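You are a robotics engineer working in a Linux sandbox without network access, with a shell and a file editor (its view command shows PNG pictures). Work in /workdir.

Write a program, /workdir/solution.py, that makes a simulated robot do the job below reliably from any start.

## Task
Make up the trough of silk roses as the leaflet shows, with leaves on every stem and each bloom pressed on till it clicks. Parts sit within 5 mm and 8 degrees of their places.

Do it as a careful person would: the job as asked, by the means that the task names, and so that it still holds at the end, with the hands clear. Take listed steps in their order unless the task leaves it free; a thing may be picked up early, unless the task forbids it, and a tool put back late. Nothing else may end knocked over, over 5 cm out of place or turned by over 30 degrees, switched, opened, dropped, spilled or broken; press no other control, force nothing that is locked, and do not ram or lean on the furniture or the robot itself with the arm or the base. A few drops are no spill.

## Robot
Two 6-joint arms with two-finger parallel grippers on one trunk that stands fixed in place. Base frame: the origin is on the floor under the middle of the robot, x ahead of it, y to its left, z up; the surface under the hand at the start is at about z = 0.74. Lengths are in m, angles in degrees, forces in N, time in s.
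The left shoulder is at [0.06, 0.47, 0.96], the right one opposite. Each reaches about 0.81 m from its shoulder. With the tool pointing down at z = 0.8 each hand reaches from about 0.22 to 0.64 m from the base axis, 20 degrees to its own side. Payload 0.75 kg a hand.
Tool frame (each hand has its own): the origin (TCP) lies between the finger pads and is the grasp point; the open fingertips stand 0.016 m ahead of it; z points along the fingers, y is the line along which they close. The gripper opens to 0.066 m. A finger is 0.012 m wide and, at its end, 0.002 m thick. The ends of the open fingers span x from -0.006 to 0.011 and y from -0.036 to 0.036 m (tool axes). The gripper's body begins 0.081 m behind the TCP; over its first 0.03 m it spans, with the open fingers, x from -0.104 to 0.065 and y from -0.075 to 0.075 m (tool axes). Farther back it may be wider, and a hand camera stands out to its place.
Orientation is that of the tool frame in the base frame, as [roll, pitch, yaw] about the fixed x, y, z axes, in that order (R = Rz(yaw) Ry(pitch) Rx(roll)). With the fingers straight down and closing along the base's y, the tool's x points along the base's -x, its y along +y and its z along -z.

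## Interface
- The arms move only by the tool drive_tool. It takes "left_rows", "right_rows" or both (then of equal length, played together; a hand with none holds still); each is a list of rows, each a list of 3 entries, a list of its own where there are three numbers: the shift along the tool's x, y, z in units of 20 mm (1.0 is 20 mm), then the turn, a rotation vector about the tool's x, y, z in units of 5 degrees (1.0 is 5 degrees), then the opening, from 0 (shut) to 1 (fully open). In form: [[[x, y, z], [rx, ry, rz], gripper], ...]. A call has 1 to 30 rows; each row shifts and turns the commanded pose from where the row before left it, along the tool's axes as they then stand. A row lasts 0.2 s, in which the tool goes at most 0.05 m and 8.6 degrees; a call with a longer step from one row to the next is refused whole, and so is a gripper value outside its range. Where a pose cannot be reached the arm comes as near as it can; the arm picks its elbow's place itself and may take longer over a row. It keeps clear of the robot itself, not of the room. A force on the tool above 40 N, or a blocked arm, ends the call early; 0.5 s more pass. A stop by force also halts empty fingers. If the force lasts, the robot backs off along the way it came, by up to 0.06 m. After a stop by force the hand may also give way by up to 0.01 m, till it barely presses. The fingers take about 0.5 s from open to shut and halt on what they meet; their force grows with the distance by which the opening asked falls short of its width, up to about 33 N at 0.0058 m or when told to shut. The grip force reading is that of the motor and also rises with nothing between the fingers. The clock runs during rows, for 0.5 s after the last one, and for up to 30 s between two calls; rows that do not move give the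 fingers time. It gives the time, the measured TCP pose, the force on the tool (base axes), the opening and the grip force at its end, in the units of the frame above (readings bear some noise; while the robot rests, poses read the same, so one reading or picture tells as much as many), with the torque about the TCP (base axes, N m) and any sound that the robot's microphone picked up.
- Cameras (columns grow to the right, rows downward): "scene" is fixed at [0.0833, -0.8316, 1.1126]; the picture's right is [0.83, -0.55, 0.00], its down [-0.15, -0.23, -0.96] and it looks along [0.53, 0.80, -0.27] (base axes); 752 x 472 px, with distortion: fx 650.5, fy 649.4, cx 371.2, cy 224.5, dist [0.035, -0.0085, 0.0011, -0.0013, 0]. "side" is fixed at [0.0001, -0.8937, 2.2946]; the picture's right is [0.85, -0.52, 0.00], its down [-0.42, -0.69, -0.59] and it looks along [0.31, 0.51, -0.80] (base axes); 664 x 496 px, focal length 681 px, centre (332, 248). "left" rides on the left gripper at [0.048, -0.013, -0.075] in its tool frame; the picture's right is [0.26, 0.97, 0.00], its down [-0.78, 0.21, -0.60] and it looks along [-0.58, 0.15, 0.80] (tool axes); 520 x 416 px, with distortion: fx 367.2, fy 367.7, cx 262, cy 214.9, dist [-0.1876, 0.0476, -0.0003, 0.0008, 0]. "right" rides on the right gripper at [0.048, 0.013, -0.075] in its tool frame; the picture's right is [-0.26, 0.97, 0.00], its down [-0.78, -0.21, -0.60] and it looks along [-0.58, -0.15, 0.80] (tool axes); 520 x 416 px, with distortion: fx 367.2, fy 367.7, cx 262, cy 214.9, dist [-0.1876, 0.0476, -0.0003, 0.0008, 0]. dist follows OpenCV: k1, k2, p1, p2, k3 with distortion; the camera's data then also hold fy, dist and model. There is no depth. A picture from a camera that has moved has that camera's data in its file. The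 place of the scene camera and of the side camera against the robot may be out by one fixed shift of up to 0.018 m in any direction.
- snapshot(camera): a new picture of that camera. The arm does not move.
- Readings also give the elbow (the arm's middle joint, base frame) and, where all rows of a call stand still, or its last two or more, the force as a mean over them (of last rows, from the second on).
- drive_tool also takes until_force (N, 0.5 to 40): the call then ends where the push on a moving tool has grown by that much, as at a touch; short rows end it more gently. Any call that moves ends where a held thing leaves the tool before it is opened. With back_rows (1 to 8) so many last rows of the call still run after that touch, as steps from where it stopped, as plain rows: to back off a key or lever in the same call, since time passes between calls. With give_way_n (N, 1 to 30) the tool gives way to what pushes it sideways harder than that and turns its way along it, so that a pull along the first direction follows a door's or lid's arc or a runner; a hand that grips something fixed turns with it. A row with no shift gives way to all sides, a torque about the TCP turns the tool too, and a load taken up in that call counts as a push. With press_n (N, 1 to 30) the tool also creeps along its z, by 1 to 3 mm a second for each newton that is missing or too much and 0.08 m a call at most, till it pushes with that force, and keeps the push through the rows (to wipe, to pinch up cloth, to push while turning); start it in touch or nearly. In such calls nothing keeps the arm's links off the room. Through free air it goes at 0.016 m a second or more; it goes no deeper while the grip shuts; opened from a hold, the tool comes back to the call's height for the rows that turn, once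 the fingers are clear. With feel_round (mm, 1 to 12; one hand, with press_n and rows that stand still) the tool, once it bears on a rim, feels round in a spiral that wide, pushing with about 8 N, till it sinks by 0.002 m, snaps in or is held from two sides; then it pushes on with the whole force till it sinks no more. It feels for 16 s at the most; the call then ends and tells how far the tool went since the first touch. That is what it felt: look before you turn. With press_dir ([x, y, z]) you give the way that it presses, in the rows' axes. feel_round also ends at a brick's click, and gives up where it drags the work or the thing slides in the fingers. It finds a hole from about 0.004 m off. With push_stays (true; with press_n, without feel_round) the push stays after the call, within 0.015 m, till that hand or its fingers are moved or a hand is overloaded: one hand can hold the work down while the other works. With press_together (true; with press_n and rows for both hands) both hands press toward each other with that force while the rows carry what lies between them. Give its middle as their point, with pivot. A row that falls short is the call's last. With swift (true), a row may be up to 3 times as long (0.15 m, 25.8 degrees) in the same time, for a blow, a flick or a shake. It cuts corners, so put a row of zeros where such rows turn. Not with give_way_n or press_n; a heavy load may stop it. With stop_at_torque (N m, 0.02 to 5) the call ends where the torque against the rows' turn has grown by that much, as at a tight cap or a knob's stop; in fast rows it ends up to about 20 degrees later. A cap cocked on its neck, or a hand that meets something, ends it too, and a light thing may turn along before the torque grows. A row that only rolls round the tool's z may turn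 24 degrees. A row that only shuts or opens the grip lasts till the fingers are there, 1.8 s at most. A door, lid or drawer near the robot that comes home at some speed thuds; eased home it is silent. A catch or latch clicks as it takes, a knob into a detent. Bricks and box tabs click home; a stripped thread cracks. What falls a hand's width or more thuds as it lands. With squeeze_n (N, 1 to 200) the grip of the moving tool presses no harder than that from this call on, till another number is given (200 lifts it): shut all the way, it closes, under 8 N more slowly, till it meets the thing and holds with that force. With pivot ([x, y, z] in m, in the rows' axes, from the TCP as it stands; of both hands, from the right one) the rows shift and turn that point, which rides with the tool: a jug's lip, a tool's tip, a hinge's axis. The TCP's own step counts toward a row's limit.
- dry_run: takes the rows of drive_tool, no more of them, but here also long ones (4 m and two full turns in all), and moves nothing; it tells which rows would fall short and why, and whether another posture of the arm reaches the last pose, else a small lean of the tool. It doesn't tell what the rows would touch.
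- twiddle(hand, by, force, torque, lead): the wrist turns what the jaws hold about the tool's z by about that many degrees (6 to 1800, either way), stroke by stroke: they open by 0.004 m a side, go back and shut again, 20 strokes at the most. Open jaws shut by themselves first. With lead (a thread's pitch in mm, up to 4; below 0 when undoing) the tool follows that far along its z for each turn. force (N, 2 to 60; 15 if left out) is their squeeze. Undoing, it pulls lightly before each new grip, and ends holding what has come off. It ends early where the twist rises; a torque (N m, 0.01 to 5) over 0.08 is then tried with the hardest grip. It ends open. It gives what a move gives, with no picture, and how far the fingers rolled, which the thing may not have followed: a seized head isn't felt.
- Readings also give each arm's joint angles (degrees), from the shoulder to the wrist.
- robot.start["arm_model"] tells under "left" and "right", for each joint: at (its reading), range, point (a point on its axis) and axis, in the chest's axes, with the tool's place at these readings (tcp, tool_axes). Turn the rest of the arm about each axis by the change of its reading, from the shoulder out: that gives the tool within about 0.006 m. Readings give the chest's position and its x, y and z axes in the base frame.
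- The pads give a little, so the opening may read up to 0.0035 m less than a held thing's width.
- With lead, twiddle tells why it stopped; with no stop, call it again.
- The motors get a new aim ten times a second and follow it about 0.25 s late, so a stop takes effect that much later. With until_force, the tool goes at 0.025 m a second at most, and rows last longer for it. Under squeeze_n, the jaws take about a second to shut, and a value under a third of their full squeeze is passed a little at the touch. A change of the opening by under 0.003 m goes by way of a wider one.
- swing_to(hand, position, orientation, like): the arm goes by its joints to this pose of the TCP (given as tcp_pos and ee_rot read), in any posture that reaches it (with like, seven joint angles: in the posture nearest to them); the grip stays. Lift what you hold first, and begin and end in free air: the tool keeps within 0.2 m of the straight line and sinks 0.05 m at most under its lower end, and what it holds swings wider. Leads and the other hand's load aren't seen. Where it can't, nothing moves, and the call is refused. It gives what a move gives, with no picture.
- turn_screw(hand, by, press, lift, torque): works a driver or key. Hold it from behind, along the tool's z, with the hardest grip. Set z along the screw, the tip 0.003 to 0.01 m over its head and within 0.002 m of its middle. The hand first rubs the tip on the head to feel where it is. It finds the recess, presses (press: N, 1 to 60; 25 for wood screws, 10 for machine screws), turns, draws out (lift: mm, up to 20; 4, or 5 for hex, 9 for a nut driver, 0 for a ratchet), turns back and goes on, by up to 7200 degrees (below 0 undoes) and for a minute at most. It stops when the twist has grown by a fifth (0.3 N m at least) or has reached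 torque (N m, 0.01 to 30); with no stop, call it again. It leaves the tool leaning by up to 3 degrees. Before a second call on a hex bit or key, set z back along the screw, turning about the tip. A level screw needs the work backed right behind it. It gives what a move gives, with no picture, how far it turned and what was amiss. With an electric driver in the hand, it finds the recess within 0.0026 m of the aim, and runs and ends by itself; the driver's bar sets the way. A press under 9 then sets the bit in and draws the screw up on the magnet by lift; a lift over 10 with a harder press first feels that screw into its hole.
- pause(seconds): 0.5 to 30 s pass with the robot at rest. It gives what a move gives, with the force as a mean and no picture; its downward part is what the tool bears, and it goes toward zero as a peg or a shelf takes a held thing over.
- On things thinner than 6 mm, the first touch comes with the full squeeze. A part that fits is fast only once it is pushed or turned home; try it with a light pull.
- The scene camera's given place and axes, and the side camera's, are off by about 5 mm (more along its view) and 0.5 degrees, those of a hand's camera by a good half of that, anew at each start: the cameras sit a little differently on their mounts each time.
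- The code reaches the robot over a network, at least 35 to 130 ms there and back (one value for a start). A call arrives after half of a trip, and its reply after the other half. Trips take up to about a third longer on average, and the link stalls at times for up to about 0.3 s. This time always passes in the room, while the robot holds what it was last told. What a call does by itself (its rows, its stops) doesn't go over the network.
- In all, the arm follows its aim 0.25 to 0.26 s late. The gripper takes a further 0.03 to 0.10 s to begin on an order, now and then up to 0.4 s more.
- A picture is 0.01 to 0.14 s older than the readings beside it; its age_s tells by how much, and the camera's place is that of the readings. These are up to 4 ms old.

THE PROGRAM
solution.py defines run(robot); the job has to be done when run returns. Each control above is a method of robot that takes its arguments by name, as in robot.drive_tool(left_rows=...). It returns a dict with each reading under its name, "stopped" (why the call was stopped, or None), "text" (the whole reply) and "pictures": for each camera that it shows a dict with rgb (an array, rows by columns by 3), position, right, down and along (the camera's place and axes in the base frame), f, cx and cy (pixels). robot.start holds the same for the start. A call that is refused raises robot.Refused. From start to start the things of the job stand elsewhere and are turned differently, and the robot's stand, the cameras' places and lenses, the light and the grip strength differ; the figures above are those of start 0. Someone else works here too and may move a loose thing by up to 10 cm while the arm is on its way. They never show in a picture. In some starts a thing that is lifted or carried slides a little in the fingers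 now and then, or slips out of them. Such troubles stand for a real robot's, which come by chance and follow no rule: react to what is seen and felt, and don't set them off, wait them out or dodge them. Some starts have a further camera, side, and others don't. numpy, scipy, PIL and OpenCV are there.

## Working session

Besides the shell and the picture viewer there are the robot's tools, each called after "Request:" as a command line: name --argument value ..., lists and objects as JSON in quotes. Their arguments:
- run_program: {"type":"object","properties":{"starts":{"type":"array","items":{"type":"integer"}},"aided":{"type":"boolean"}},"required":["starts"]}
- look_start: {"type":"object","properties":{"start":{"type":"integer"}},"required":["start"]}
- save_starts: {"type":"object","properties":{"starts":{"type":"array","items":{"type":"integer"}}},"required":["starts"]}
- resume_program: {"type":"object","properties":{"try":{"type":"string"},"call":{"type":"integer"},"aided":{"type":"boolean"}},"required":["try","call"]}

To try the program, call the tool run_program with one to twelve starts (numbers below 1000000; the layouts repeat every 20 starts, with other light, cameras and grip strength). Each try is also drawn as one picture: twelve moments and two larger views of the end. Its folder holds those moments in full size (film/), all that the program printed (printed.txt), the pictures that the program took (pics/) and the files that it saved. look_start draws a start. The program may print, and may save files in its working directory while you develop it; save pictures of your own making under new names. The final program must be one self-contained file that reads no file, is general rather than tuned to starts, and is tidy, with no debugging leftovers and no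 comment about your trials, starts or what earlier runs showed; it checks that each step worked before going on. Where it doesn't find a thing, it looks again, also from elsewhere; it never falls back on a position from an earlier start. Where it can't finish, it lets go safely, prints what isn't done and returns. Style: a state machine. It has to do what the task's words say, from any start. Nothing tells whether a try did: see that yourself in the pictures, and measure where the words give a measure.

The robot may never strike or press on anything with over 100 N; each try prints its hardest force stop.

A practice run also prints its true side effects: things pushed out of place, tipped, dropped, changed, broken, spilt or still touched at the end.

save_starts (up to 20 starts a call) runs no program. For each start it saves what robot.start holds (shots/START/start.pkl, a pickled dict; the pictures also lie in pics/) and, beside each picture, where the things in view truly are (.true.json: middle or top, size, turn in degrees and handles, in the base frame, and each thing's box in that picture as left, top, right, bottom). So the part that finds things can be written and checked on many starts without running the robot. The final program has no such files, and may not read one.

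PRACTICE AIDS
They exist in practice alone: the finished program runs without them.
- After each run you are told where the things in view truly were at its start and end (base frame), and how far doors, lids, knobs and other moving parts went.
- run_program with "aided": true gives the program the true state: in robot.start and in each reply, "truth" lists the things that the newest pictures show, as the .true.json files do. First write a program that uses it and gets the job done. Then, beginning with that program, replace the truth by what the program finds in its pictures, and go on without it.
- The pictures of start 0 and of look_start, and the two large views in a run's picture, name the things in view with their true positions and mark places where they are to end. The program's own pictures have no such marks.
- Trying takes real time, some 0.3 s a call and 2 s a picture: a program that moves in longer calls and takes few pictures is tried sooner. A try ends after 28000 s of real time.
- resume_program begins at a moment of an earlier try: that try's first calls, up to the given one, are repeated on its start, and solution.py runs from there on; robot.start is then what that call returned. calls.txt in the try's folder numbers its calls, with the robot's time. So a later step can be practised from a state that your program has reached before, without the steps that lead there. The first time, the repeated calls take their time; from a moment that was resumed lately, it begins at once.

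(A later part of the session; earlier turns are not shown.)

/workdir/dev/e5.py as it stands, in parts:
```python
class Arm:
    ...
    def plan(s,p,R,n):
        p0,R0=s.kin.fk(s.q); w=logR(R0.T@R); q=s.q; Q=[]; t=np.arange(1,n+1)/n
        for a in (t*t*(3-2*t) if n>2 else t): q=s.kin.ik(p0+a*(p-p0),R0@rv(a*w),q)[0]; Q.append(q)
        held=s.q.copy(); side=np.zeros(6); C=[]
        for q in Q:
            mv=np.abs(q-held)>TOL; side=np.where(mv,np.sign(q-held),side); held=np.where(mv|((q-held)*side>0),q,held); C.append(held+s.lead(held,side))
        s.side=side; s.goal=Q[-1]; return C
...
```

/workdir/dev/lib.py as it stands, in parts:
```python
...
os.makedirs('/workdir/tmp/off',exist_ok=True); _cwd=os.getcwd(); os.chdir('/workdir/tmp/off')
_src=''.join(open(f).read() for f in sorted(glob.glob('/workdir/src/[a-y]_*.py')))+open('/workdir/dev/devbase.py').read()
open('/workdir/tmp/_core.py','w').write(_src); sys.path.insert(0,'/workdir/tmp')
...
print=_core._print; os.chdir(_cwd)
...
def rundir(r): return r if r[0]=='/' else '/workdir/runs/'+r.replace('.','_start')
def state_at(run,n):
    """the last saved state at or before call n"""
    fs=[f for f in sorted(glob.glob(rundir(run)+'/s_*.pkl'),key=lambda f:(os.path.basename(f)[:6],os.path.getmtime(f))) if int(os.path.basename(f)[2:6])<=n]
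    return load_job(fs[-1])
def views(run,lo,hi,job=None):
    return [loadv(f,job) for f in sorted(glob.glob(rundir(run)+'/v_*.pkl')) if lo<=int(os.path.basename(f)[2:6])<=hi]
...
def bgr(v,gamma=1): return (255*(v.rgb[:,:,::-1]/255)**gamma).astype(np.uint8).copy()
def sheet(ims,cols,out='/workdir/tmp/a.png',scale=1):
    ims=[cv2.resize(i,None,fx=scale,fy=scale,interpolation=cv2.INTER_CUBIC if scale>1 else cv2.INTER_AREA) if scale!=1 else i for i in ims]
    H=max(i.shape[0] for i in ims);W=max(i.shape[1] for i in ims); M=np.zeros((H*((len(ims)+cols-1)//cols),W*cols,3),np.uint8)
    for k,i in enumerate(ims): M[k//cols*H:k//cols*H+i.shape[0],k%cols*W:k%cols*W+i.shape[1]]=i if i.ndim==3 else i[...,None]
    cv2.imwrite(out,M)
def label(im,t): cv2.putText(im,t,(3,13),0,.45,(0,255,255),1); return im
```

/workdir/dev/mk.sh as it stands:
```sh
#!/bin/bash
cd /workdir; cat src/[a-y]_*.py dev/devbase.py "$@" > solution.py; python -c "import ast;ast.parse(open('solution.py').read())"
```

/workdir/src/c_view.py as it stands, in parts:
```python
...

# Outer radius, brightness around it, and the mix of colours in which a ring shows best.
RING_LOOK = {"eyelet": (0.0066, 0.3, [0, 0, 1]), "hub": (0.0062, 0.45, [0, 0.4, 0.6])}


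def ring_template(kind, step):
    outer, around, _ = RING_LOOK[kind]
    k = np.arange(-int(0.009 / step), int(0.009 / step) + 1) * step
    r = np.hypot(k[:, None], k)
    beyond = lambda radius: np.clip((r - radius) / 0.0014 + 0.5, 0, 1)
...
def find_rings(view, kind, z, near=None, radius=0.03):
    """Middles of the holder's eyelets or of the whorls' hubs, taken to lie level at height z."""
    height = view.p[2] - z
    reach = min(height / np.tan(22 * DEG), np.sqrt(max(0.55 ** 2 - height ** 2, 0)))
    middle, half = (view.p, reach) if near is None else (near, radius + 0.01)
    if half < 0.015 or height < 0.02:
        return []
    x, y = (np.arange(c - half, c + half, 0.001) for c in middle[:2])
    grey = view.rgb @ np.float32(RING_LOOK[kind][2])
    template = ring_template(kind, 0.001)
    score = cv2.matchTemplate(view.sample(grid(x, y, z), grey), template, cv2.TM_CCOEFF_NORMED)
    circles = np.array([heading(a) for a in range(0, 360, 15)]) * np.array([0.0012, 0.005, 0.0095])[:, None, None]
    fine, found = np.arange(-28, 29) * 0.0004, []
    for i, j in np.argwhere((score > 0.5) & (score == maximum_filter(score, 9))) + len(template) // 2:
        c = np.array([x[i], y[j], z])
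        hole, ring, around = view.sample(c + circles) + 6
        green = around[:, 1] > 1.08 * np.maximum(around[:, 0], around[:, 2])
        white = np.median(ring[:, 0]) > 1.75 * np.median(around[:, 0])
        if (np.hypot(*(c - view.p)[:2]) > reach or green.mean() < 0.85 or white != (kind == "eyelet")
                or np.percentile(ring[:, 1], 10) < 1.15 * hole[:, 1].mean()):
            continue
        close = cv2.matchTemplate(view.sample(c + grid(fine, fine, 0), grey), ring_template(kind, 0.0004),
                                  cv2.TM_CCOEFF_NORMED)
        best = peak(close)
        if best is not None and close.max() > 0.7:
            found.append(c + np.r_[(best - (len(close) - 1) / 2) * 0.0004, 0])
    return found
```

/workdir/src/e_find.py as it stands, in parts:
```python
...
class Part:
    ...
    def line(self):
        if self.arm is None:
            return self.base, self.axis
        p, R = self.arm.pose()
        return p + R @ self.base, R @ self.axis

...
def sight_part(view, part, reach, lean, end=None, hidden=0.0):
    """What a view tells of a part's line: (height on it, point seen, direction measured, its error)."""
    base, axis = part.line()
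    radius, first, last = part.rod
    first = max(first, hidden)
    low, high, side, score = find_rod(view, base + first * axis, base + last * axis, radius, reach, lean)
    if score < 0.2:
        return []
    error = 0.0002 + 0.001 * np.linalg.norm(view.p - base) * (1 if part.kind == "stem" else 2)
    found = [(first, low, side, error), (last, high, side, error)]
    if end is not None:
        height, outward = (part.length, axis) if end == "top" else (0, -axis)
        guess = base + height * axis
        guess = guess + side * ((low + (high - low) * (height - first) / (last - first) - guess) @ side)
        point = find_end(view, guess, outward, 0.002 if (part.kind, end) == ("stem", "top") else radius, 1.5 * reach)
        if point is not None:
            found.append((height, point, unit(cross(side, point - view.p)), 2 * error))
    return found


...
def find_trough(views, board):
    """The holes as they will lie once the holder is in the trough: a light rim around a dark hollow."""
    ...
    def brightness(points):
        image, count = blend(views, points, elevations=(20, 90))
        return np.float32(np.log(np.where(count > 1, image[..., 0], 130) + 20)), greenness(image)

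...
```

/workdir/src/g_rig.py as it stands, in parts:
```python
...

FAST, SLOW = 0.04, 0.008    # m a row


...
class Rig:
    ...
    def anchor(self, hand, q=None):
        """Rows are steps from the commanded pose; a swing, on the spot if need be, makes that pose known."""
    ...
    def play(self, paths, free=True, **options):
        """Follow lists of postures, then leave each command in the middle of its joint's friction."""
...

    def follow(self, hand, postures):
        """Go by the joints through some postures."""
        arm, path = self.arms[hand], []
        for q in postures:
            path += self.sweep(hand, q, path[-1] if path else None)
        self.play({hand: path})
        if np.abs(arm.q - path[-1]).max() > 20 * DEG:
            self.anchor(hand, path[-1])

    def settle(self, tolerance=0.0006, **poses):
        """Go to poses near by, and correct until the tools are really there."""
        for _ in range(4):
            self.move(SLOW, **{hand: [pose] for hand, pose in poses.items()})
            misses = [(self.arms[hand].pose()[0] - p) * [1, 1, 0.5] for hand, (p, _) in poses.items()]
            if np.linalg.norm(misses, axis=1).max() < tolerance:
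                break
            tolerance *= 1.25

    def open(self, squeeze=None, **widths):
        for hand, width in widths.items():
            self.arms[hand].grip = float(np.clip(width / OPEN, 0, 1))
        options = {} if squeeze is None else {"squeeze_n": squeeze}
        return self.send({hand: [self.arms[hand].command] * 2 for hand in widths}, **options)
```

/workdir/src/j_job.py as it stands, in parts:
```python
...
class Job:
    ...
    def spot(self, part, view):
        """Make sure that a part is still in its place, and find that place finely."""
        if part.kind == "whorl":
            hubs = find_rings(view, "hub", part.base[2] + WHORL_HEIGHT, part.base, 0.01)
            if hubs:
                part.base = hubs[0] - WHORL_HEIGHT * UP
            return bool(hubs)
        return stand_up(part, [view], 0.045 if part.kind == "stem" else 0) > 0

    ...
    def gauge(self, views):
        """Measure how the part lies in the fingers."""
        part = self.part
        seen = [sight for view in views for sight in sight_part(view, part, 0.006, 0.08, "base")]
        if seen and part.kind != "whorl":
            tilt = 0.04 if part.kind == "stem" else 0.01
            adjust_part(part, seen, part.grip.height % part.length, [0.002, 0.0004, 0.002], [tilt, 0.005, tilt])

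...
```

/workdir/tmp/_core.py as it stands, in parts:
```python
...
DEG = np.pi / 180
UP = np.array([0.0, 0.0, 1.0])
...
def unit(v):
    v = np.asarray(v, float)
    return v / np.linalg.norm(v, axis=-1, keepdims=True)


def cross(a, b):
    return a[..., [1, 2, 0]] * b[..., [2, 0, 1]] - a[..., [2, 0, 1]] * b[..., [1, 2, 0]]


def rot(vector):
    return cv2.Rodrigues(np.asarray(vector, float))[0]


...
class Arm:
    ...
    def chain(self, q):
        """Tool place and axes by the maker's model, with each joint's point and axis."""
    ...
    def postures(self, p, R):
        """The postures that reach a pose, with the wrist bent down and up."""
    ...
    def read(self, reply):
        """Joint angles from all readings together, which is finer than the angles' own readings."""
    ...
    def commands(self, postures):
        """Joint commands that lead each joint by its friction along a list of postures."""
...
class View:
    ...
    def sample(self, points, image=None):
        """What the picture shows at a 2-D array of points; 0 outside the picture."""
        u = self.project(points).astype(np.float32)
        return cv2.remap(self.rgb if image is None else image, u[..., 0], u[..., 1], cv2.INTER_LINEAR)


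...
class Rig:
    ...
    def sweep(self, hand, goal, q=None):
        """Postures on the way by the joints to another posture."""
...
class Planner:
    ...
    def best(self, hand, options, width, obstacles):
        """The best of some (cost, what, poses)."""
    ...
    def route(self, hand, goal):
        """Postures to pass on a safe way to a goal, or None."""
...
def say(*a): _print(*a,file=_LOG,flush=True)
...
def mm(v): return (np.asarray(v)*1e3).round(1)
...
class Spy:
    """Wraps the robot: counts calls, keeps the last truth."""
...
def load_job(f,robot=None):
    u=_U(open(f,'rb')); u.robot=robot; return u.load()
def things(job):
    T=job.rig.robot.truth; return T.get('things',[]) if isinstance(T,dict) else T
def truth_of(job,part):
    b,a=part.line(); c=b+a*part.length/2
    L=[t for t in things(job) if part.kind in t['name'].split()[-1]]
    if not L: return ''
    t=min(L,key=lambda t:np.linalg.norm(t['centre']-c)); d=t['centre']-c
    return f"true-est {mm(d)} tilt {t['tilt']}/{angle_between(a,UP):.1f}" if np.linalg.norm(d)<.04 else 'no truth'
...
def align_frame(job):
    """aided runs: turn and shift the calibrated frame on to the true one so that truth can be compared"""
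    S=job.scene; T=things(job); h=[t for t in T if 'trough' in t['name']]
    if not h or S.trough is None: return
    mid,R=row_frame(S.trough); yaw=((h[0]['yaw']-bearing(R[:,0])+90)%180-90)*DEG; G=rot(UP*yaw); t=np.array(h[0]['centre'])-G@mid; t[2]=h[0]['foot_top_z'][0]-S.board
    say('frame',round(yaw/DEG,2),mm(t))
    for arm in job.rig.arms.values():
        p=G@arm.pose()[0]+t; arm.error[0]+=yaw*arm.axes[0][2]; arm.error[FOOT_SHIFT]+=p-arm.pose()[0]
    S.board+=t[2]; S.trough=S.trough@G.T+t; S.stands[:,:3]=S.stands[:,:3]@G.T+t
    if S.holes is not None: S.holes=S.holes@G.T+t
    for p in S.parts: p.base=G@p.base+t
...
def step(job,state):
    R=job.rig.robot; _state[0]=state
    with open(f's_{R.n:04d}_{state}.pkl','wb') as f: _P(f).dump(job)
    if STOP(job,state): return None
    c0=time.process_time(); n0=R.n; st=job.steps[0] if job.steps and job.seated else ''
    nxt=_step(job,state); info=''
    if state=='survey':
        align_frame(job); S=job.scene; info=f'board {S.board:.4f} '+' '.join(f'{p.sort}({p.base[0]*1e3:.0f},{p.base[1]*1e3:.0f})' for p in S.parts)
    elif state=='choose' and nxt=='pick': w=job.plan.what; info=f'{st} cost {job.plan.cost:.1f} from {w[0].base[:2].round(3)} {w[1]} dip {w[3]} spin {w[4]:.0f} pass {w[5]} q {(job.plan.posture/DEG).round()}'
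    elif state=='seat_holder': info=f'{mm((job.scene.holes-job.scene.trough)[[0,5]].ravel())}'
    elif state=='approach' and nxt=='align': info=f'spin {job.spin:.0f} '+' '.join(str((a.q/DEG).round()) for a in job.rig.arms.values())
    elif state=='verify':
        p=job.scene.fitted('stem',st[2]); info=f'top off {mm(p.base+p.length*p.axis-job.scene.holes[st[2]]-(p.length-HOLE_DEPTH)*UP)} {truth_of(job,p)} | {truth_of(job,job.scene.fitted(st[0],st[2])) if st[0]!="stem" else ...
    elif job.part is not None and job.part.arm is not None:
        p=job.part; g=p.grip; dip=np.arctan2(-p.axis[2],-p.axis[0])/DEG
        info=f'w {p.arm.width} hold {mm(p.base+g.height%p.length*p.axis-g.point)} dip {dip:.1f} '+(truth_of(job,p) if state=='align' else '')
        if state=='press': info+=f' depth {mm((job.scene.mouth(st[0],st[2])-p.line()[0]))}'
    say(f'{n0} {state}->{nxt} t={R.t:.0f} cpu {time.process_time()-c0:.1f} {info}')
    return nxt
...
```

```bash
cd /workdir; tail -n +3 runs/016_start0/log.txt | grep -v "release->\|choose->" | cut -c1-170; for s in 1 10 11; do echo == $s; grep "PRINT\|call \|->align.*depth\|verify->" runs/016_start$s/log.txt | cut -c1-150; done
```

```text
50 grip_holder->seat_holder t=110 cpu 0.4 
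59 seat_holder->choose t=129 cpu 0.3 [ 0.3 -1.  -0.4 -0.4 -1.  -0.8]
72 pick->approach t=146 cpu 0.5 w 0.0042 hold [0.1 0.  0.3] dip 21.9 
79 approach->align t=152 cpu 0.3 spin -11 [ 38.  28. 100.  69. -28. -56.] [ 43.  48.  49.  17.  51. -30.]
81 align->press t=158 cpu 0.2 w 0.0042 hold [-2.3  0.  -0.6] dip 21.2 true-est [-1.6 -0.4 -2.9] tilt 1/0.3
86 press->release t=166 cpu 0.0 w 0.0042 hold [-2.3  0.  -0.6] dip 21.2  depth [-0.8  0.5 37. ]
93 verify->choose t=173 cpu 0.1 top off [ 0.2 -0.2 -1.2] true-est [-1.1  0.4  0.8] tilt 0/0.1 | 
95 pick->hand_over t=185 cpu 0.2 w 0.0048 hold [-0.3  0.  -0.6] dip 22.1 
101 hand_over->approach t=215 cpu 1.6 w 0.0042 hold [-1.7  0.  -1.1] dip 22.2 
114 approach->align t=222 cpu 0.3 spin 52 [ 45.  52.  44.  13.  49. -21.] [ 24.  30.  96. -67. -27.  53.]
116 align->press t=225 cpu 0.1 w 0.0042 hold [-2.2 -0.1 -1.9] dip 21.8 true-est [-2.4 -0.7 -1.7] tilt 0/0.2
119 press->release t=233 cpu 0.0 w 0.0042 hold [-2.2 -0.1 -1.9] dip 21.8  depth [-1.  -0.7 38. ]
126 verify->choose t=240 cpu 0.1 top off [ 1.5 -0.1 -0.9] true-est [-1.6 -0.6  0.9] tilt 0/0.5 | 
128 pick->approach t=258 cpu 0.8 w 0.0045 hold [-0.5  0.  -0.2] dip 22.1 
135 approach->align t=268 cpu 0.5 spin -16 [ 42.  33.  90.  76. -26. -65.] [ 38.  50.  47.  24.  54. -43.]
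137 align->press t=274 cpu 0.1 w 0.0045 hold [-1.9  0.  -1. ] dip 19.5 true-est [-1.7  0.1 -2.5] tilt 0/0.3
142 press->release t=282 cpu 0.0 w 0.0045 hold [-1.9  0.  -1. ] dip 19.5  depth [-1.   1.  36.7]
148 verify->choose t=288 cpu 0.1 top off [ 0.6  0.4 -0.6] true-est [-1.6  0.1  0.3] tilt 0/0.2 | 
150 pick->hand_over t=302 cpu 0.2 w 0.0048 hold [0.6 0.  0.1] dip 21.9 
157 hand_over->approach t=334 cpu 1.2 w 0.0045 hold [0.8 0.  0.6] dip 21.8 
170 approach->align t=341 cpu 0.3 spin 17 [ 37.  34.  74.  26.  41. -43.] [ 45.  35.  86.  74. -26. -61.]
172 align->press t=347 cpu 0.1 w 0.0045 hold [ 0.1 -0.2  0.1] dip 21.5 true-est [-2.6  0.4 -2.4] tilt 1/0.1
177 press->release t=355 cpu 0.1 w 0.0045 hold [ 0.1 -0.2  0.1] dip 21.5  depth [-0.6 -1.2 37. ]
183 verify->choose t=360 cpu 0.1 top off [-1.4  4.  -0.3] true-est [-1.9  0.2  0.1] tilt 2/1.5 | 
185 pick->approach t=376 cpu 0.2 w 0.0028 hold [ 1.6  0.  -0.4] dip 21.7 
192 approach->align t=386 cpu 0.7 spin -20 [ 45.  39.  78.  86. -25. -76.] [ 32.  33.  77.  30.  45. -54.]
194 align->press t=392 cpu 0.2 w 0.0028 hold [ 0.7  0.1 -3.2] dip 23.8 true-est [-1.9 -0.4 -2.7] tilt 1/0.3
199 press->release t=400 cpu 0.0 w 0.0028 hold [ 0.7  0.1 -3.2] dip 23.8  depth [-1.3  0.  37. ]
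207 verify->choose t=409 cpu 0.1 top off [ 0.3 -0.5 -0.6] true-est [-1.6  0.7  0.3] tilt 1/0.3 | 
209 pick->approach t=424 cpu 0.2 w 0.0048 hold [-0.8  0.  -0.2] dip 22.2 
216 approach->align t=433 cpu 0.6 spin -13 [ 51.  51.  56. -72.  38.  84.] [ 24.  30.  81.  36.  50. -68.]
218 align->press t=441 cpu 0.2 w 0.0048 hold [-1.9 -0.1  0.1] dip 21.7 true-est [-1.8 -0.6 -2.9] tilt 0/0.1
224 press->release t=448 cpu 0.0 w 0.0048 hold [-1.9 -0.1  0.1] dip 21.7  depth [-1.   1.  36.5]
231 verify->choose t=455 cpu 0.1 top off [-0.9 -3.7 -0.6] true-est [-1.4  0.4  0.2] tilt 1/1.1 | 
PRINT pick: the leaf whorl isn't where it was
233 pick->recover t=462 cpu 0.2 
235 recover->None t=462 cpu 0.0 
END left 12 t 461.5 wall 397
== 1
88 verify->choose t=162 cpu 0.1 top off [ 0.9  0.1 -1.7] true-est [ 0.8 -0.1  0.4] tilt 0/0.3 | 
120 verify->choose t=222 cpu 0.1 top off [-0.9 -0.5 -0.3] true-est [-0.9 -1.3 -0.3] tilt 0/0.3 | 
142 verify->choose t=268 cpu 0.1 top off [-3.2  1.9 -0.4] true-est [-0.   0.1 -0.9] tilt 1/1.4 | 
175 verify->choose t=336 cpu 0.1 top off [ 1.   0.9 -0.9] true-est [-0.  -0.4  0.1] tilt 0/0.4 | 
196 verify->choose t=379 cpu 0.1 top off [-1.7 -4.8 -0.3] true-est [ 0.4 -0.7 -0.9] tilt 2/1.5 | 
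218 verify->choose t=422 cpu 0.1 top off [-3.1 -3.8 -0.3] true-est [ 0.3 -0.1 -0.8] tilt 1/1.4 | 
PRINT pick: the leaf whorl isn't where it was
== 10
92 verify->choose t=166 cpu 0.1 top off [ 1.  -0.5 -0.9] true-est [ 0.9  1.5 -0.9] tilt 2/0.7 | 
134 verify->choose t=244 cpu 0.1 top off [-0.1 -1.6 -0.4] true-est [ 1.2  0.7 -0.5] tilt 0/0.5 | 
156 verify->choose t=289 cpu 0.1 top off [-1.1 -0.3 -0.5] true-est [ 0.1  1.1 -1. ] tilt 0/0.3 | 
187 press->align t=354 cpu 0.0 w 0.0043 hold [-1.  -0.4  0.5] dip 20.7  depth [  0.4  -0.2 -32.9]
201 verify->choose t=374 cpu 0.1 top off [-6.   2.  -0.1] true-est [ 0.7  0.3 -0.9] tilt 2/2.3 | 
223 verify->choose t=418 cpu 0.1 top off [-1.9 -0.6 -0.1] true-est [ 0.6  1.4 -1.2] tilt 0/0.6 | 
246 verify->choose t=462 cpu 0.1 top off [-3.6 -4.3 -0.3] true-est [ 1.4  0.5 -1.1] tilt 1/1.7 | 
PRINT pick: the leaf whorl isn't where it was
== 11
87 press->align t=168 cpu 0.0 w 0.0044 hold [-0.2  0.3  0.7] dip 21.6  depth [ -0.3   0.5 -35.5]
93 press->align t=178 cpu 0.0 w 0.0046 hold [-0.1  0.3  1.1] dip 20.0  depth [ -1.1   1.5 -36.5]
108 verify->choose t=201 cpu 0.1 top off [-1.3 -0.6 -0.6] true-est [-0.1 -0.1 -0.1] tilt 0/0.5 | 
145 verify->choose t=272 cpu 0.1 top off [ 1.   2.  -1.5] true-est [-0.1 -0.4 -0.2] tilt 1/0.9 | 
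   call 148 drive_tool t 276.7 | None | ["left hand out of reach, approached as far as the arm can: row 11 (row 11: the arm can't take that pose from 
PRINT pick: out of reach
```

```bash
cd /workdir && grep "call 148" runs/016_start11/log.txt | cut -c1-700; grep -B3 -A8 "87 press" runs/016_start11/log.txt | cut -c1-170; tail -5 runs/016_start11/log.txt | cut -c1-200; cd dev; cat > crop.py <<'E'
from lib import *
def patch(v,c,half=(.03,.03),step=.0003,up=UP):
    sight=unit(c-v.p); side=unit(cross(up,-sight)); 
    pts=c+np.arange(half[1],-half[1],-step)[:,None,None]*up+np.outer(np.arange(-half[0],half[0],step),side)
    return np.uint8(255*(v.sample(pts)/255)**.7)[:,:,::-1].copy()
def cross_at(im,col=(0,0,255)):
    h,w=im.shape[:2]; im[h//2,:w//2-20]=col; im[h//2,w//2+20:]=col; im[:h//2-20:2,w//2]=col; im[h//2+20::2,w//2]=col; return im
E
cat > t8.py <<'E'
from crop import *
ims=[]
for run,n in(('016.0',81),('016.0',116),('016.0',172),('016.11',82),('016.11',90)):
    f=[f for f in sorted(glob.glob(rundir(run)+'/s_*_align.pkl')) if int(os.path.basename(f)[2:6])<=n][-1]; n=int(os.path.basename(f)[2:6]); job=load_job(f)
    for v in views(run,n+1,n+2,job):
        if v.arm is not job.part.arm: ims.append(label(cross_at(patch(v,job.part.line()[0],(.03,.05))),f'{run} {n}'))
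V=views('016.0',235,235); H=ims[0].shape[0]
sheet(ims,5,'/workdir/tmp/b.png'); sheet([cv2.imread('/workdir/tmp/b.png'),bgr(V[0],.8)],2)
E
python t8.py
```

```text
   call 148 drive_tool t 276.7 | None | ["left hand out of reach, approached as far as the arm can: row 11 (row 11: the arm can't take that pose from this posture; short by 0.006 m and 1.0 degrees)"]
72 pick->approach t=150 cpu 0.4 w 0.0044 hold [2.2 0.  0.1] dip 21.6 
80 approach->align t=157 cpu 0.6 spin -11 [ 39.  29.  98.  68. -28. -53.] [ 44.  48.  49.  16.  50. -31.]
82 align->press t=163 cpu 0.2 w 0.0044 hold [-0.2  0.3  0.7] dip 21.6 true-est [-0.3 -0.3 -2.8] tilt 0/0.1
87 press->align t=168 cpu 0.0 w 0.0044 hold [-0.2  0.3  0.7] dip 21.6  depth [ -0.3   0.5 -35.5]
89 align->press t=173 cpu 0.2 w 0.0046 hold [-0.1  0.3  1.1] dip 20.0 true-est [-0.4  0.1 -1.7] tilt 1/0.1
93 press->align t=178 cpu 0.0 w 0.0046 hold [-0.1  0.3  1.1] dip 20.0  depth [ -1.1   1.5 -36.5]
95 align->press t=185 cpu 0.2 w 0.0046 hold [-0.4  0.4  1. ] dip 18.5 true-est [ 0.3 -0.1 -2. ] tilt 1/0.5
101 press->release t=193 cpu 0.1 w 0.0046 hold [-0.4  0.4  1. ] dip 18.5  depth [-2.   0.7 37.8]
104 release->verify t=201 cpu 0.0 
108 verify->choose t=201 cpu 0.1 top off [-1.3 -0.6 -0.6] true-est [-0.1 -0.1 -0.1] tilt 0/0.5 | 
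110 choose->pick t=201 cpu 0.3 ('stem', 'short', 5) cost 4.5 from [0.549 0.272] left dip 22 spin -12 pass True q [ 29.  18. 132.  27. -39. -13.]
110 pick->hand_over t=212 cpu 0.1 w 0.004 hold [ 1.6  0.  -0.4] dip 22.0 
   call 148 drive_tool t 276.7 | None | ["left hand out of reach, approached as far as the arm can: row 11 (row 11: the arm can't take that pose from this posture; short by 0.006 m and 1.0 degrees)"]
PRINT pick: out of reach
147 pick->recover t=278 cpu 0.6 
149 recover->None t=278 cpu 0.0 
END left 16 t 277.8 wall 259
```

View /workdir/tmp/a.png

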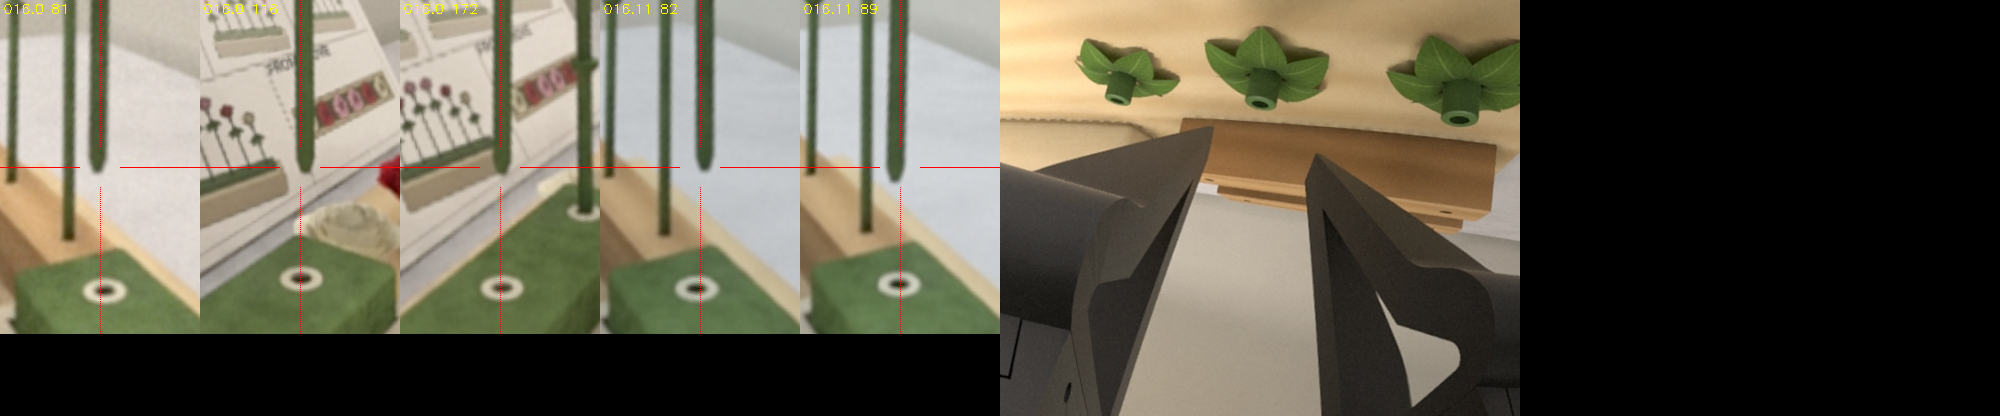

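```bash
cd /workdir && sed -n 146,151p runs/016_start11/calls.txt | cut -c1-250; cd dev; cat > t9.py <<'E'
from lib import *
job=load_job(rundir('016.11')+'/s_0147_pick.pkl'); a=job.rig.arms['left']; a.grip=.4
print((a.limits/DEG).round().T, (a.q/DEG).round(), (job.plan.posture/DEG).round())
way=job.planner.route('left',job.plan.posture); path=[]
for q in way: path+=job.rig.sweep('left',q,path[-1] if path else None)
for k,c in enumerate(a.commands(path)[0]): print(k,(c/DEG).round(1),a.chain(c)[0])
j2=load_job(rundir('016.11')+'/s_0149_recover.pkl'); print((j2.rig.arms['left'].q/DEG).round(1))
E
python t9.py
```

```text
146 272.6 s snapshot
147 272.7 s snapshot
148 276.7 s drive_tool
149 277.8 s swing_to
[[-175. -104.    2. -175. -105. -175.]
 [ 175.   70.  178.  175.  126.  175.]] [49. 52. 44.  1. 49.  0.] [  6.  22. 140.   0. -49.   1.]
0 [47.8 47.9 46.1  1.2 46.9  0.5] [ 0.5199 -0.0417  0.9418]
1 [45.7 45.  50.8  1.2 43.6  0.5] [ 0.5346 -0.021   0.9485]
2 [42.6 40.7 57.8  1.2 38.7  0.5] [0.5535 0.012  0.9579]
3 [39.5 36.4 64.8  0.7 33.8  1. ] [0.5692 0.0477 0.9665]
4 [36.4 32.1 71.9  0.6 28.9  1.1] [0.5802 0.0844 0.9741]
5 [33.3 27.8 78.9  0.5 24.   1.3] [0.5871 0.1221 0.9808]
6 [30.3 23.6 86.   0.4 19.   1.4] [0.5897 0.1603 0.9865]
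7 [27.2 19.3 93.   0.2 14.1  1.5] [0.5882 0.1986 0.9911]
8 [ 24.1  15.1 100.    0.1   9.2   1.6] [0.5824 0.2364 0.9946]
9 [ 21.   10.8 107.1  -0.    4.3   1.7] [0.5727 0.2733 0.9969]
10 [ 17.9   6.6 114.1  -0.1  -0.6   1.8] [0.5591 0.3088 0.9982]
11 [ 14.8   2.3 121.1  -0.3  -5.6   1.9] [0.5419 0.3425 0.9983]
12 [ 11.7  -1.9 128.2  -0.4 -10.5   2. ] [0.5214 0.374  0.9973]
13 [  8.6  -6.1 135.2  -0.5 -15.4   2.2] [0.4979 0.4031 0.9952]
14 [  6.5  -8.9 139.9  -0.6 -18.7   2.2] [0.4807 0.4209 0.9931]
15 [  5.5 -10.3 142.3  -0.6 -20.3   2.3] [0.4717 0.4293 0.9919]
16 [  5.5  -6.2 141.1  -0.6 -22.7   2.3] [0.482  0.4283 0.9771]
17 [  5.5  -1.  140.8  -0.6 -27.5   2.3] [0.4905 0.4273 0.9563]
18 [  5.7   6.6 140.4  -0.  -34.8   1.4] [0.4998 0.4262 0.9237]
19 [  5.7  14.3 139.9   0.2 -42.    1.2] [0.5048 0.426  0.8898]
20 [  5.7  19.5 139.7   0.3 -46.8   1.1] [0.5057 0.4262 0.8668]
21 [  5.7  22.  139.5   0.4 -49.2   1. ] [0.5054 0.4264 0.8552]
[ 18.9   9.  112.9  -6.4   0.8   8.5]
```

```bash
cd /workdir && python - <<'E'
s=open('src/g_rig.py').read()
a=s.index('    def follow('); b=s.index('    def settle(')
s=s[:a]+'''    def follow(self, hand, postures):
        """Go by the joints through some postures. Rows can't pass the stretched wrist; a swing can."""
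        arm = self.arms[hand]
        path = [arm.q]
        for q in postures:
            path += self.sweep(hand, q, path[-1])
        rows, stretched = [], False
        for q in path[1:]:
            if stretched or abs(q[4]) < STRETCHED:
                if rows:
                    self.play({hand: rows})
                rows, stretched = [], abs(q[4]) < STRETCHED
                if not stretched or any(np.allclose(q, corner) for corner in postures):
                    self.anchor(hand, q)
            else:
                rows.append(q)
        if rows:
            self.play({hand: rows})
        if np.abs(arm.q - path[-1]).max() > 20 * DEG:
            self.anchor(hand, path[-1])

'''+s[b:]
s=s.replace("FAST, SLOW = 0.04, 0.008    # m a row","FAST, SLOW = 0.04, 0.008    # m a row\nSTRETCHED = 6 * DEG")
open('src/g_rig.py','w').write(s)

s=open('src/c_view.py').read()
s=s.replace('''# Outer radius, brightness around it, and the mix of colours in which a ring shows best.
RING_LOOK = {"eyelet": (0.0066, 0.3, [0, 0, 1]), "hub": (0.0062, 0.45, [0, 0.4, 0.6])}


def ring_template(kind, step):
    outer, around, _ = RING_LOOK[kind]
    k = np.arange(-int(0.009 / step), int(0.009 / step) + 1) * step
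''','''# Outer radius, brightness around it, the mix of colours in which a ring shows best, and how far out it is looked at.
RING_LOOK = {"eyelet": (0.0066, 0.3, [0, 0, 1], 0.0095), "hub": (0.0062, 0.45, [0, 0.4, 0.6], 0.0095),
             "bore": (0.0062, 0.6, [0, 0.4, 0.6], 0.0045)}


def ring_template(kind, step):
    outer, around, _, reach = RING_LOOK[kind]
    k = np.arange(-int(reach / step), int(reach / step) + 1) * step
''').replace("np.array([0.0012, 0.005, 0.0095])[:, None, None]","np.c_[[0.0012, 0.005, RING_LOOK[kind][3]]][..., None]")
open('src/c_view.py','w').write(s)

s=open('src/e_find.py').read()
s=s.replace('0.002 if (part.kind, end) == ("stem", "top") else radius','0.0016 if part.kind == "stem" else radius')
open('src/e_find.py','w').write(s)
s=open('src/j_job.py').read()
s=s.replace('find_rings(view, "hub", part.base[2]','find_rings(view, "bore", part.base[2]')
open('src/j_job.py','w').write(s)
E
cd dev; cat > t8.py <<'E'
from crop import *
for run in('016.0','016.1','016.10','016.11'):
  out=[]
  for f in sorted(glob.glob(rundir(run)+'/s_*_align.pkl')):
    n=int(os.path.basename(f)[2:6]); job=load_job(f); job.rig.robot=Spy.__new__(Spy); V=views(run,n+1,n+2,job); job.rig.robot.truth=V[0].d['truth']; job.gauge(V); out.append(truth_of(job,job.part)[9:])
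  print(run,*out)
  f=sorted(glob.glob(rundir(run)+'/s_*_recover.pkl'))[-1]; job=load_job(f); n=int(os.path.basename(f)[2:6]); p=job.plan.what[0]
  if p.kind=='whorl': v=views(run,n,n,job)[0]; print([mm(c-p.base) for c in find_rings(v,'bore',p.base[2]+.018,p.base,.01)], len(find_rings(v,'bore',p.base[2]+.018,p.base,.12)))
E
python t8.py
```

```text
016.0 [-1.9 -0.9 -1.3] tilt 1/0.9 [-2.4 -0.4 -0.8] tilt 1/1.0 [-1.4  0.3 -0.5] tilt 2/2.6 [-3.2  0.6 -1.1] tilt 1/0.1 [-2.5 -0.6 -1.2] tilt 3/2.2 [-2.2 -0.5 -1.3] tilt 0/0.4
[array([ 0. , -0.2, 18. ])] 1
016.1 [-0.2 -0.9 -1.2] tilt 0/0.5 [-0.7 -1.5  1.6] tilt 1/1.2 [ 0.9 -0.2 -1.9] tilt 1/0.7 [-0.9 -0.1 -1.7] tilt 0/1.1 [ 0.6 -1.  -1.8] tilt 2/1.9 [ 1.1 -0.5 -2. ] tilt 1/1.0
[array([-2. ,  0.3, 18. ])] 1
016.10 [ 1.4  0.9 -2.4] tilt 0/0.2 [1.8 0.8 2.7] tilt 1/0.7 [ 2.2  1.3 -1.6] tilt 3/1.2 [ 1.6  1.1 -1.5] tilt 1/1.1 [ 1.6  0.7 -2. ] tilt 2/1.7 [ 1.8  1.2 -2.8] tilt 2/1.8 [ 0.9  1.1 -2.2] tilt 1/0.3
[array([-1.2, -0.2, 18. ])] 1
016.11 [ 0.7 -0.3 -0.9] tilt 0/0.0 [-0.  -0.3 -0.6] tilt 3/1.7 [ 0.8 -0.8 -1. ] tilt 2/1.4 [-0.5  0.4  3. ] tilt 1/0.3
```

```bash
cd /workdir && python - <<'E'
s=open('dev/devbase.py').read()
a=s.index("    S=job.scene; T=things(job); h="); b=s.index("    say('frame'")
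s=s[:a]+'''    S=job.scene
    if S.trough is None or S.holes is None: return
    P0=np.array([[.46,.01+(k-2.5)*.06,.8043] for k in range(6)]+[[.47,y,.749] for y in(.405,.33,.255)]+[[.44,y,.749] for y in(-.235,-.31,-.385)])
    P=np.vstack([S.holes]+[p.base for p in S.parts if p.kind=='whorl']); d=np.linalg.norm(P[None]-P0[:,None],axis=2); ok=d.min(1)<.015; P=P[d.argmin(1)][ok]; P0=P0[ok]; a=P-P.mean(0); b=P0-P0.mean(0)
    yaw=np.arctan2((a[:,0]*b[:,1]-a[:,1]*b[:,0]).sum(),(a[:,:2]*b[:,:2]).sum()); G=rot(UP*yaw); t=P0.mean(0)-G@P.mean(0)
'''+s[b:]
s=s.replace("info=f'board {S.board:.4f} '","info=f'board {S.board:.4f} trough {mm(S.trough[[0,5],:2].ravel()) if S.trough is not None else None} '")
open('dev/devbase.py','w').write(s)
s=open('src/e_find.py').read()
s=s.replace('''            found.append((height, point, unit(''','''            point += outward * (0.0015 if (part.kind, end) == ("stem", "base") else 0)    # the foot's point is too thin to show
            found.append((height, point, unit(''')
open('src/e_find.py','w').write(s)
E
cd dev; cat > t10.py <<'E'
from lib import *
import _core as C
for run in('016.0','016.1','016.10','016.11','015.0','015.10'):
    job=state_at(run,50); align_frame(job); V=views(run,0,50,job); out=[]
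    for sel,el in((V,20),(V[:24],20),(V,35),(V,45)):
        b=C.blend; C.blend=lambda v,p,image='rgb',elevations=None: b(v,p,image,(el,90))
        t=find_trough(sel,.749); C.blend=b; out.append(None if t is None else mm(t[[0,5],:2].ravel()-[.58,.16,.58,-.14])[:3])
    print(run,*out)
E
python t10.py
```

```text
016.0 [-0.6 -0.2 -0.7] [-0.5 -0.2 -0.6] [-0.1 -0.  -0.4] [-0.   0.1 -0.5]
016.1 [-0.3  0.2 -0.2] [-0.3  0.1 -0.3] [-0.1 -0.1 -0.3] [ 0.  -0.2 -0.7]
016.10 [0.5 0.1 0.5] [0.5 0.2 0.4] [ 0.   0.1 -0.1] [-0.2  0.  -0.1]
016.11 [ 0.4 -0.5 -0.3] [ 0.2 -0.5 -0.1] [-0.   0.1 -0.3] [ 0.   0.2 -0.8]
015.0 [-0.6 -0.2 -0.7] [-0.5 -0.2 -0.7] [-0.1  0.2 -0.4] [-0.   0.1 -0.5]
015.10 [0.5 0.1 0.5] [0.5 0.2 0.4] [ 0.   0.1 -0. ] [-0.2  0.1 -0.1]
```

```bash
cd /workdir && sed -i 's/image, count = blend(views, points, elevations=(20, 90))/image, count = blend(views, points, elevations=(33, 90))/' src/e_find.py && dev/mk.sh dev/x0.py
```

```text
(no output)
```

Request:
run_program --starts '[2,3,4,5]' --aided true

```text
start 2: the program ran to its end; ended at 459 s after 251 calls; force stops 0; side effects: none; picture: runs/017_start2/film.png
truly, at the start (base frame, m): stoneware trough middle [0.58, 0.01, 0.778], turned -90.0 degrees; green stem holder middle [0.46, 0.01, 0.776], turned -90.0 degrees; short stem middle [0.55, 0.343, 0.822], turned -90.0 degrees; leaf whorl middle [0.47, 0.405, 0.758], turned -90.0 degrees; medium stem middle [0.551, 0.417, 0.838], turned -90.0 degrees; leaf whorl middle [0.47, 0.33, 0.758], turned -73.0 degrees; long stem middle [0.618, 0.415, 0.853], turned -90.0 degrees; leaf whorl middle [0.47, 0.255, 0.758], turned -56.0 degrees; long stem middle [0.621, 0.271, 0.852], turned -90.0 degrees; leaf whorl middle [0.44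, -0.235, 0.758], turned -39.0 degrees; medium stem middle [0.621, 0.345, 0.838], turned -90.0 degrees; leaf whorl middle [0.44, -0.31, 0.758], turned -22.0 degrees; short stem middle [0.55, 0.271, 0.822], turned -90.0 degrees; leaf whorl middle [0.44, -0.385, 0.758], turned -5.0 degrees; cream rose bloom middle [0.621, -0.235, 0.782], turned -90.0 degrees; red rose bloom middle [0.536, -0.388, 0.782], turned -40.0 degrees
truly, at the end (base frame, m): stoneware trough middle [0.58, 0.01, 0.778], turned -90.0 degrees; green stem holder middle [0.582, 0.011, 0.796], turned -90.0 degrees; short stem middle [0.581, 0.162, 0.853], turned -89.0 degrees; leaf whorl middle [0.47, 0.405, 0.758], turned -90.0 degrees; medium stem middle [0.581, 0.101, 0.868], turned -110.0 degrees; leaf whorl middle [0.47, 0.33, 0.758], turned -73.0 degrees; long stem middle [0.58, 0.042, 0.883], turned -104.0 degrees; leaf whorl middle [0.47, 0.255, 0.758], turned -56.0 degrees; long stem middle [0.584, -0.019, 0.883], turned -94.0 degrees; leaf whorl middle [0.44, -0.235, 0.758], turned -39.0 degrees; medium stem middle [0.581, -0.079, 0.868], turned 109.0 degrees; leaf whorl middle [0.44, -0.31, 0.758], turned -22.0 degrees; short stem middle [0.581, -0.139, 0.853], turned -165.0 degrees; leaf whorl middle [0.44, -0.385, 0.758], turned -5.0 degrees; cream rose bloom middle [0.621, -0.235, 0.782], turned -90.0 degrees; red rose bloom middle [0.536, -0.388, 0.782], turned -40.0 degrees
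left 12 t 458.9

start 3: the program ran to its end; ended at 816 s after 429 calls; force stops 0; side effects: rt bloom5 is still touched; picture: runs/017_start3/film.png
truly, at the start (base frame, m): stoneware trough middle [0.58, 0.01, 0.778], turned -90.0 degrees; green stem holder middle [0.46, 0.01, 0.776], turned -90.0 degrees; short stem middle [0.55, 0.343, 0.822], turned -90.0 degrees; leaf whorl middle [0.47, 0.405, 0.758], turned -90.0 degrees; medium stem middle [0.552, 0.416, 0.838], turned -90.0 degrees; leaf whorl middle [0.47, 0.33, 0.758], turned -73.0 degrees; long stem middle [0.618, 0.415, 0.853], turned -90.0 degrees; leaf whorl middle [0.47, 0.255, 0.758], turned -56.0 degrees; long stem middle [0.621, 0.271, 0.852], turned -90.0 degrees; leaf whorl middle [0.44, -0.235, 0.758], turned -39.0 degrees; medium stem middle [0.622, 0.344, 0.838], turned -90.0 degrees; leaf whorl middle [0.44, -0.31, 0.758], turned -22.0 degrees; short stem middle [0.55, 0.271, 0.822], turned -90.0 degrees; leaf whorl middle [0.44, -0.385, 0.758], turned -5.0 degrees; cream rose bloom middle [0.621, -0.235, 0.782], turned -90.0 degrees; red rose bloom middle [0.536, -0.388, 0.782], turned -40.0 degrees
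truly, at the end (base frame, m): stoneware trough middle [0.58, 0.01, 0.778], turned -90.0 degrees; green stem holder middle [0.581, 0.009, 0.796], turned -90.0 degrees; short stem middle [0.581, 0.159, 0.853], turned -87.0 degrees; leaf whorl middle [0.58, 0.159, 0.889], turned -77.0 degrees; medium stem middle [0.58, 0.098, 0.868], turned -98.0 degrees; leaf whorl middle [0.58, 0.098, 0.919], turned -83.0 degrees; long stem middle [0.58, 0.039, 0.883], turned -104.0 degrees; leaf whorl middle [0.58, 0.039, 0.949], turned -78.0 degrees; long stem middle [0.581, -0.021, 0.883], turned -100.0 degrees; leaf whorl middle [0.581, -0.141, 0.889], turned 1.0 degrees; medium stem middle [0.582, -0.082, 0.868], turned 110.0 degrees; leaf whorl middle [0.583, -0.082, 0.919], turned 10.0 degrees; short stem middle [0.581, -0.141, 0.853], turned -166.0 degrees; leaf whorl middle [0.581, -0.021, 0.949], turned 63.0 degrees; cream rose bloom middle [0.621, -0.235, 0.782], turned -90.0 degrees; red rose bloom middle [0.536, -0.388, 0.782], turned -40.0 degrees
left 6 t 815.8

start 4: the program ran to its end; ended at 431 s after 237 calls; force stops 0; side effects: none; picture: runs/017_start4/film.png
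truly, at the start (base frame, m): stoneware trough middle [0.578, 0.006, 0.778], turned -90.0 degrees; green stem holder middle [0.458, 0.006, 0.776], turned -90.0 degrees; short stem middle [0.549, 0.339, 0.822], turned -90.0 degrees; leaf whorl middle [0.469, 0.401, 0.758], turned -90.0 degrees; medium stem middle [0.551, 0.412, 0.838], turned -90.0 degrees; leaf whorl middle [0.469, 0.326, 0.758], turned -73.0 degrees; long stem middle [0.617, 0.41, 0.853], turned -90.0 degrees; leaf whorl middle [0.469, 0.251, 0.758], turned -56.0 degrees; long stem middle [0.619, 0.266, 0.852], turned -90.0 degrees; leaf whorl middle [0.437, -0.239, 0.758], turned -39.0 degrees; medium stem middle [0.621, 0.34, 0.838], turned -90.0 degrees; leaf whorl middle [0.436, -0.314, 0.758], turned -22.0 degrees; short stem middle [0.549, 0.267, 0.822], turned -90.0 degrees; leaf whorl middle [0.436, -0.389, 0.758], turned -5.0 degrees; cream rose bloom middle [0.618, -0.24, 0.782], turned -90.0 degrees; red rose bloom middle [0.532, -0.392, 0.782], turned -40.0 degrees
truly, at the end (base frame, m): stoneware trough middle [0.578, 0.006, 0.778], turned -90.0 degrees; green stem holder middle [0.578, 0.004, 0.796], turned -90.0 degrees; short stem middle [0.579, 0.155, 0.853], turned -87.0 degrees; leaf whorl middle [0.469, 0.401, 0.758], turned -90.0 degrees; medium stem middle [0.578, 0.092, 0.868], turned -100.0 degrees; leaf whorl middle [0.469, 0.326, 0.758], turned -73.0 degrees; long stem middle [0.617, 0.41, 0.853], turned -90.0 degrees; leaf whorl middle [0.469, 0.251, 0.758], turned -56.0 degrees; long stem middle [0.579, 0.035, 0.883], turned -69.0 degrees; leaf whorl middle [0.437, -0.239, 0.758], turned -39.0 degrees; medium stem middle [0.579, -0.084, 0.868], turned 111.0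 degrees; leaf whorl middle [0.436, -0.314, 0.758], turned -22.0 degrees; short stem middle [0.578, -0.146, 0.853], turned -168.0 degrees; leaf whorl middle [0.436, -0.389, 0.758], turned -5.0 degrees; cream rose bloom middle [0.618, -0.24, 0.782], turned -90.0 degrees; red rose bloom middle [0.532, -0.392, 0.782], turned -40.0 degrees
left 13 t 430.5

start 5: the program ran to its end; ended at 801 s after 444 calls; force stops 0; side effects: rt bloom5 is still touched; picture: runs/017_start5/film.png
truly, at the start (base frame, m): stoneware trough middle [0.58, 0.01, 0.778], turned -90.0 degrees; green stem holder middle [0.46, 0.01, 0.776], turned -90.0 degrees; short stem middle [0.55, 0.343, 0.822], turned -90.0 degrees; leaf whorl middle [0.47, 0.405, 0.758], turned -90.0 degrees; medium stem middle [0.551, 0.417, 0.838], turned -90.0 degrees; leaf whorl middle [0.47, 0.33, 0.758], turned -73.0 degrees; long stem middle [0.618, 0.415, 0.853], turned -90.0 degrees; leaf whorl middle [0.47, 0.255, 0.758], turned -56.0 degrees; long stem middle [0.621, 0.271, 0.852], turned -90.0 degrees; leaf whorl middle [0.44, -0.235, 0.758], turned -39.0 degrees; medium stem middle [0.621, 0.345, 0.838], turned -90.0 degrees; leaf whorl middle [0.44, -0.31, 0.758], turned -22.0 degrees; short stem middle [0.55, 0.271, 0.822], turned -90.0 degrees; leaf whorl middle [0.44, -0.385, 0.758], turned -5.0 degrees; cream rose bloom middle [0.621, -0.235, 0.782], turned -90.0 degrees; red rose bloom middle [0.536, -0.388, 0.782], turned -40.0 degrees
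truly, at the end (base frame, m): stoneware trough middle [0.58, 0.01, 0.778], turned -90.0 degrees; green stem holder middle [0.58, 0.009, 0.796], turned -90.0 degrees; short stem middle [0.581, 0.159, 0.853], turned -85.0 degrees; leaf whorl middle [0.581, 0.038, 0.949], turned -141.0 degrees; medium stem middle [0.581, 0.099, 0.868], turned -100.0 degrees; leaf whorl middle [0.58, 0.159, 0.889], turned -124.0 degrees; long stem middle [0.581, 0.039, 0.883], turned -104.0 degrees; leaf whorl middle [0.58, 0.099, 0.919], turned -63.0 degrees; long stem middle [0.579, -0.023, 0.883], turned -104.0 degrees; leaf whorl middle [0.58, -0.141, 0.889], turned 2.0 degrees; medium stem middle [0.579, -0.08, 0.868], turned 110.0 degrees; leaf whorl middle [0.578, -0.079, 0.919], turned 4.0 degrees; short stem middle [0.58, -0.141, 0.853], turned -167.0 degrees; leaf whorl middle [0.58, -0.025, 0.949], turned 54.0 degrees; cream rose bloom middle [0.621, -0.235, 0.782], turned -90.0 degrees; red rose bloom middle [0.536, -0.388, 0.782], turned -40.0 degrees
left 6 t 800.5
```

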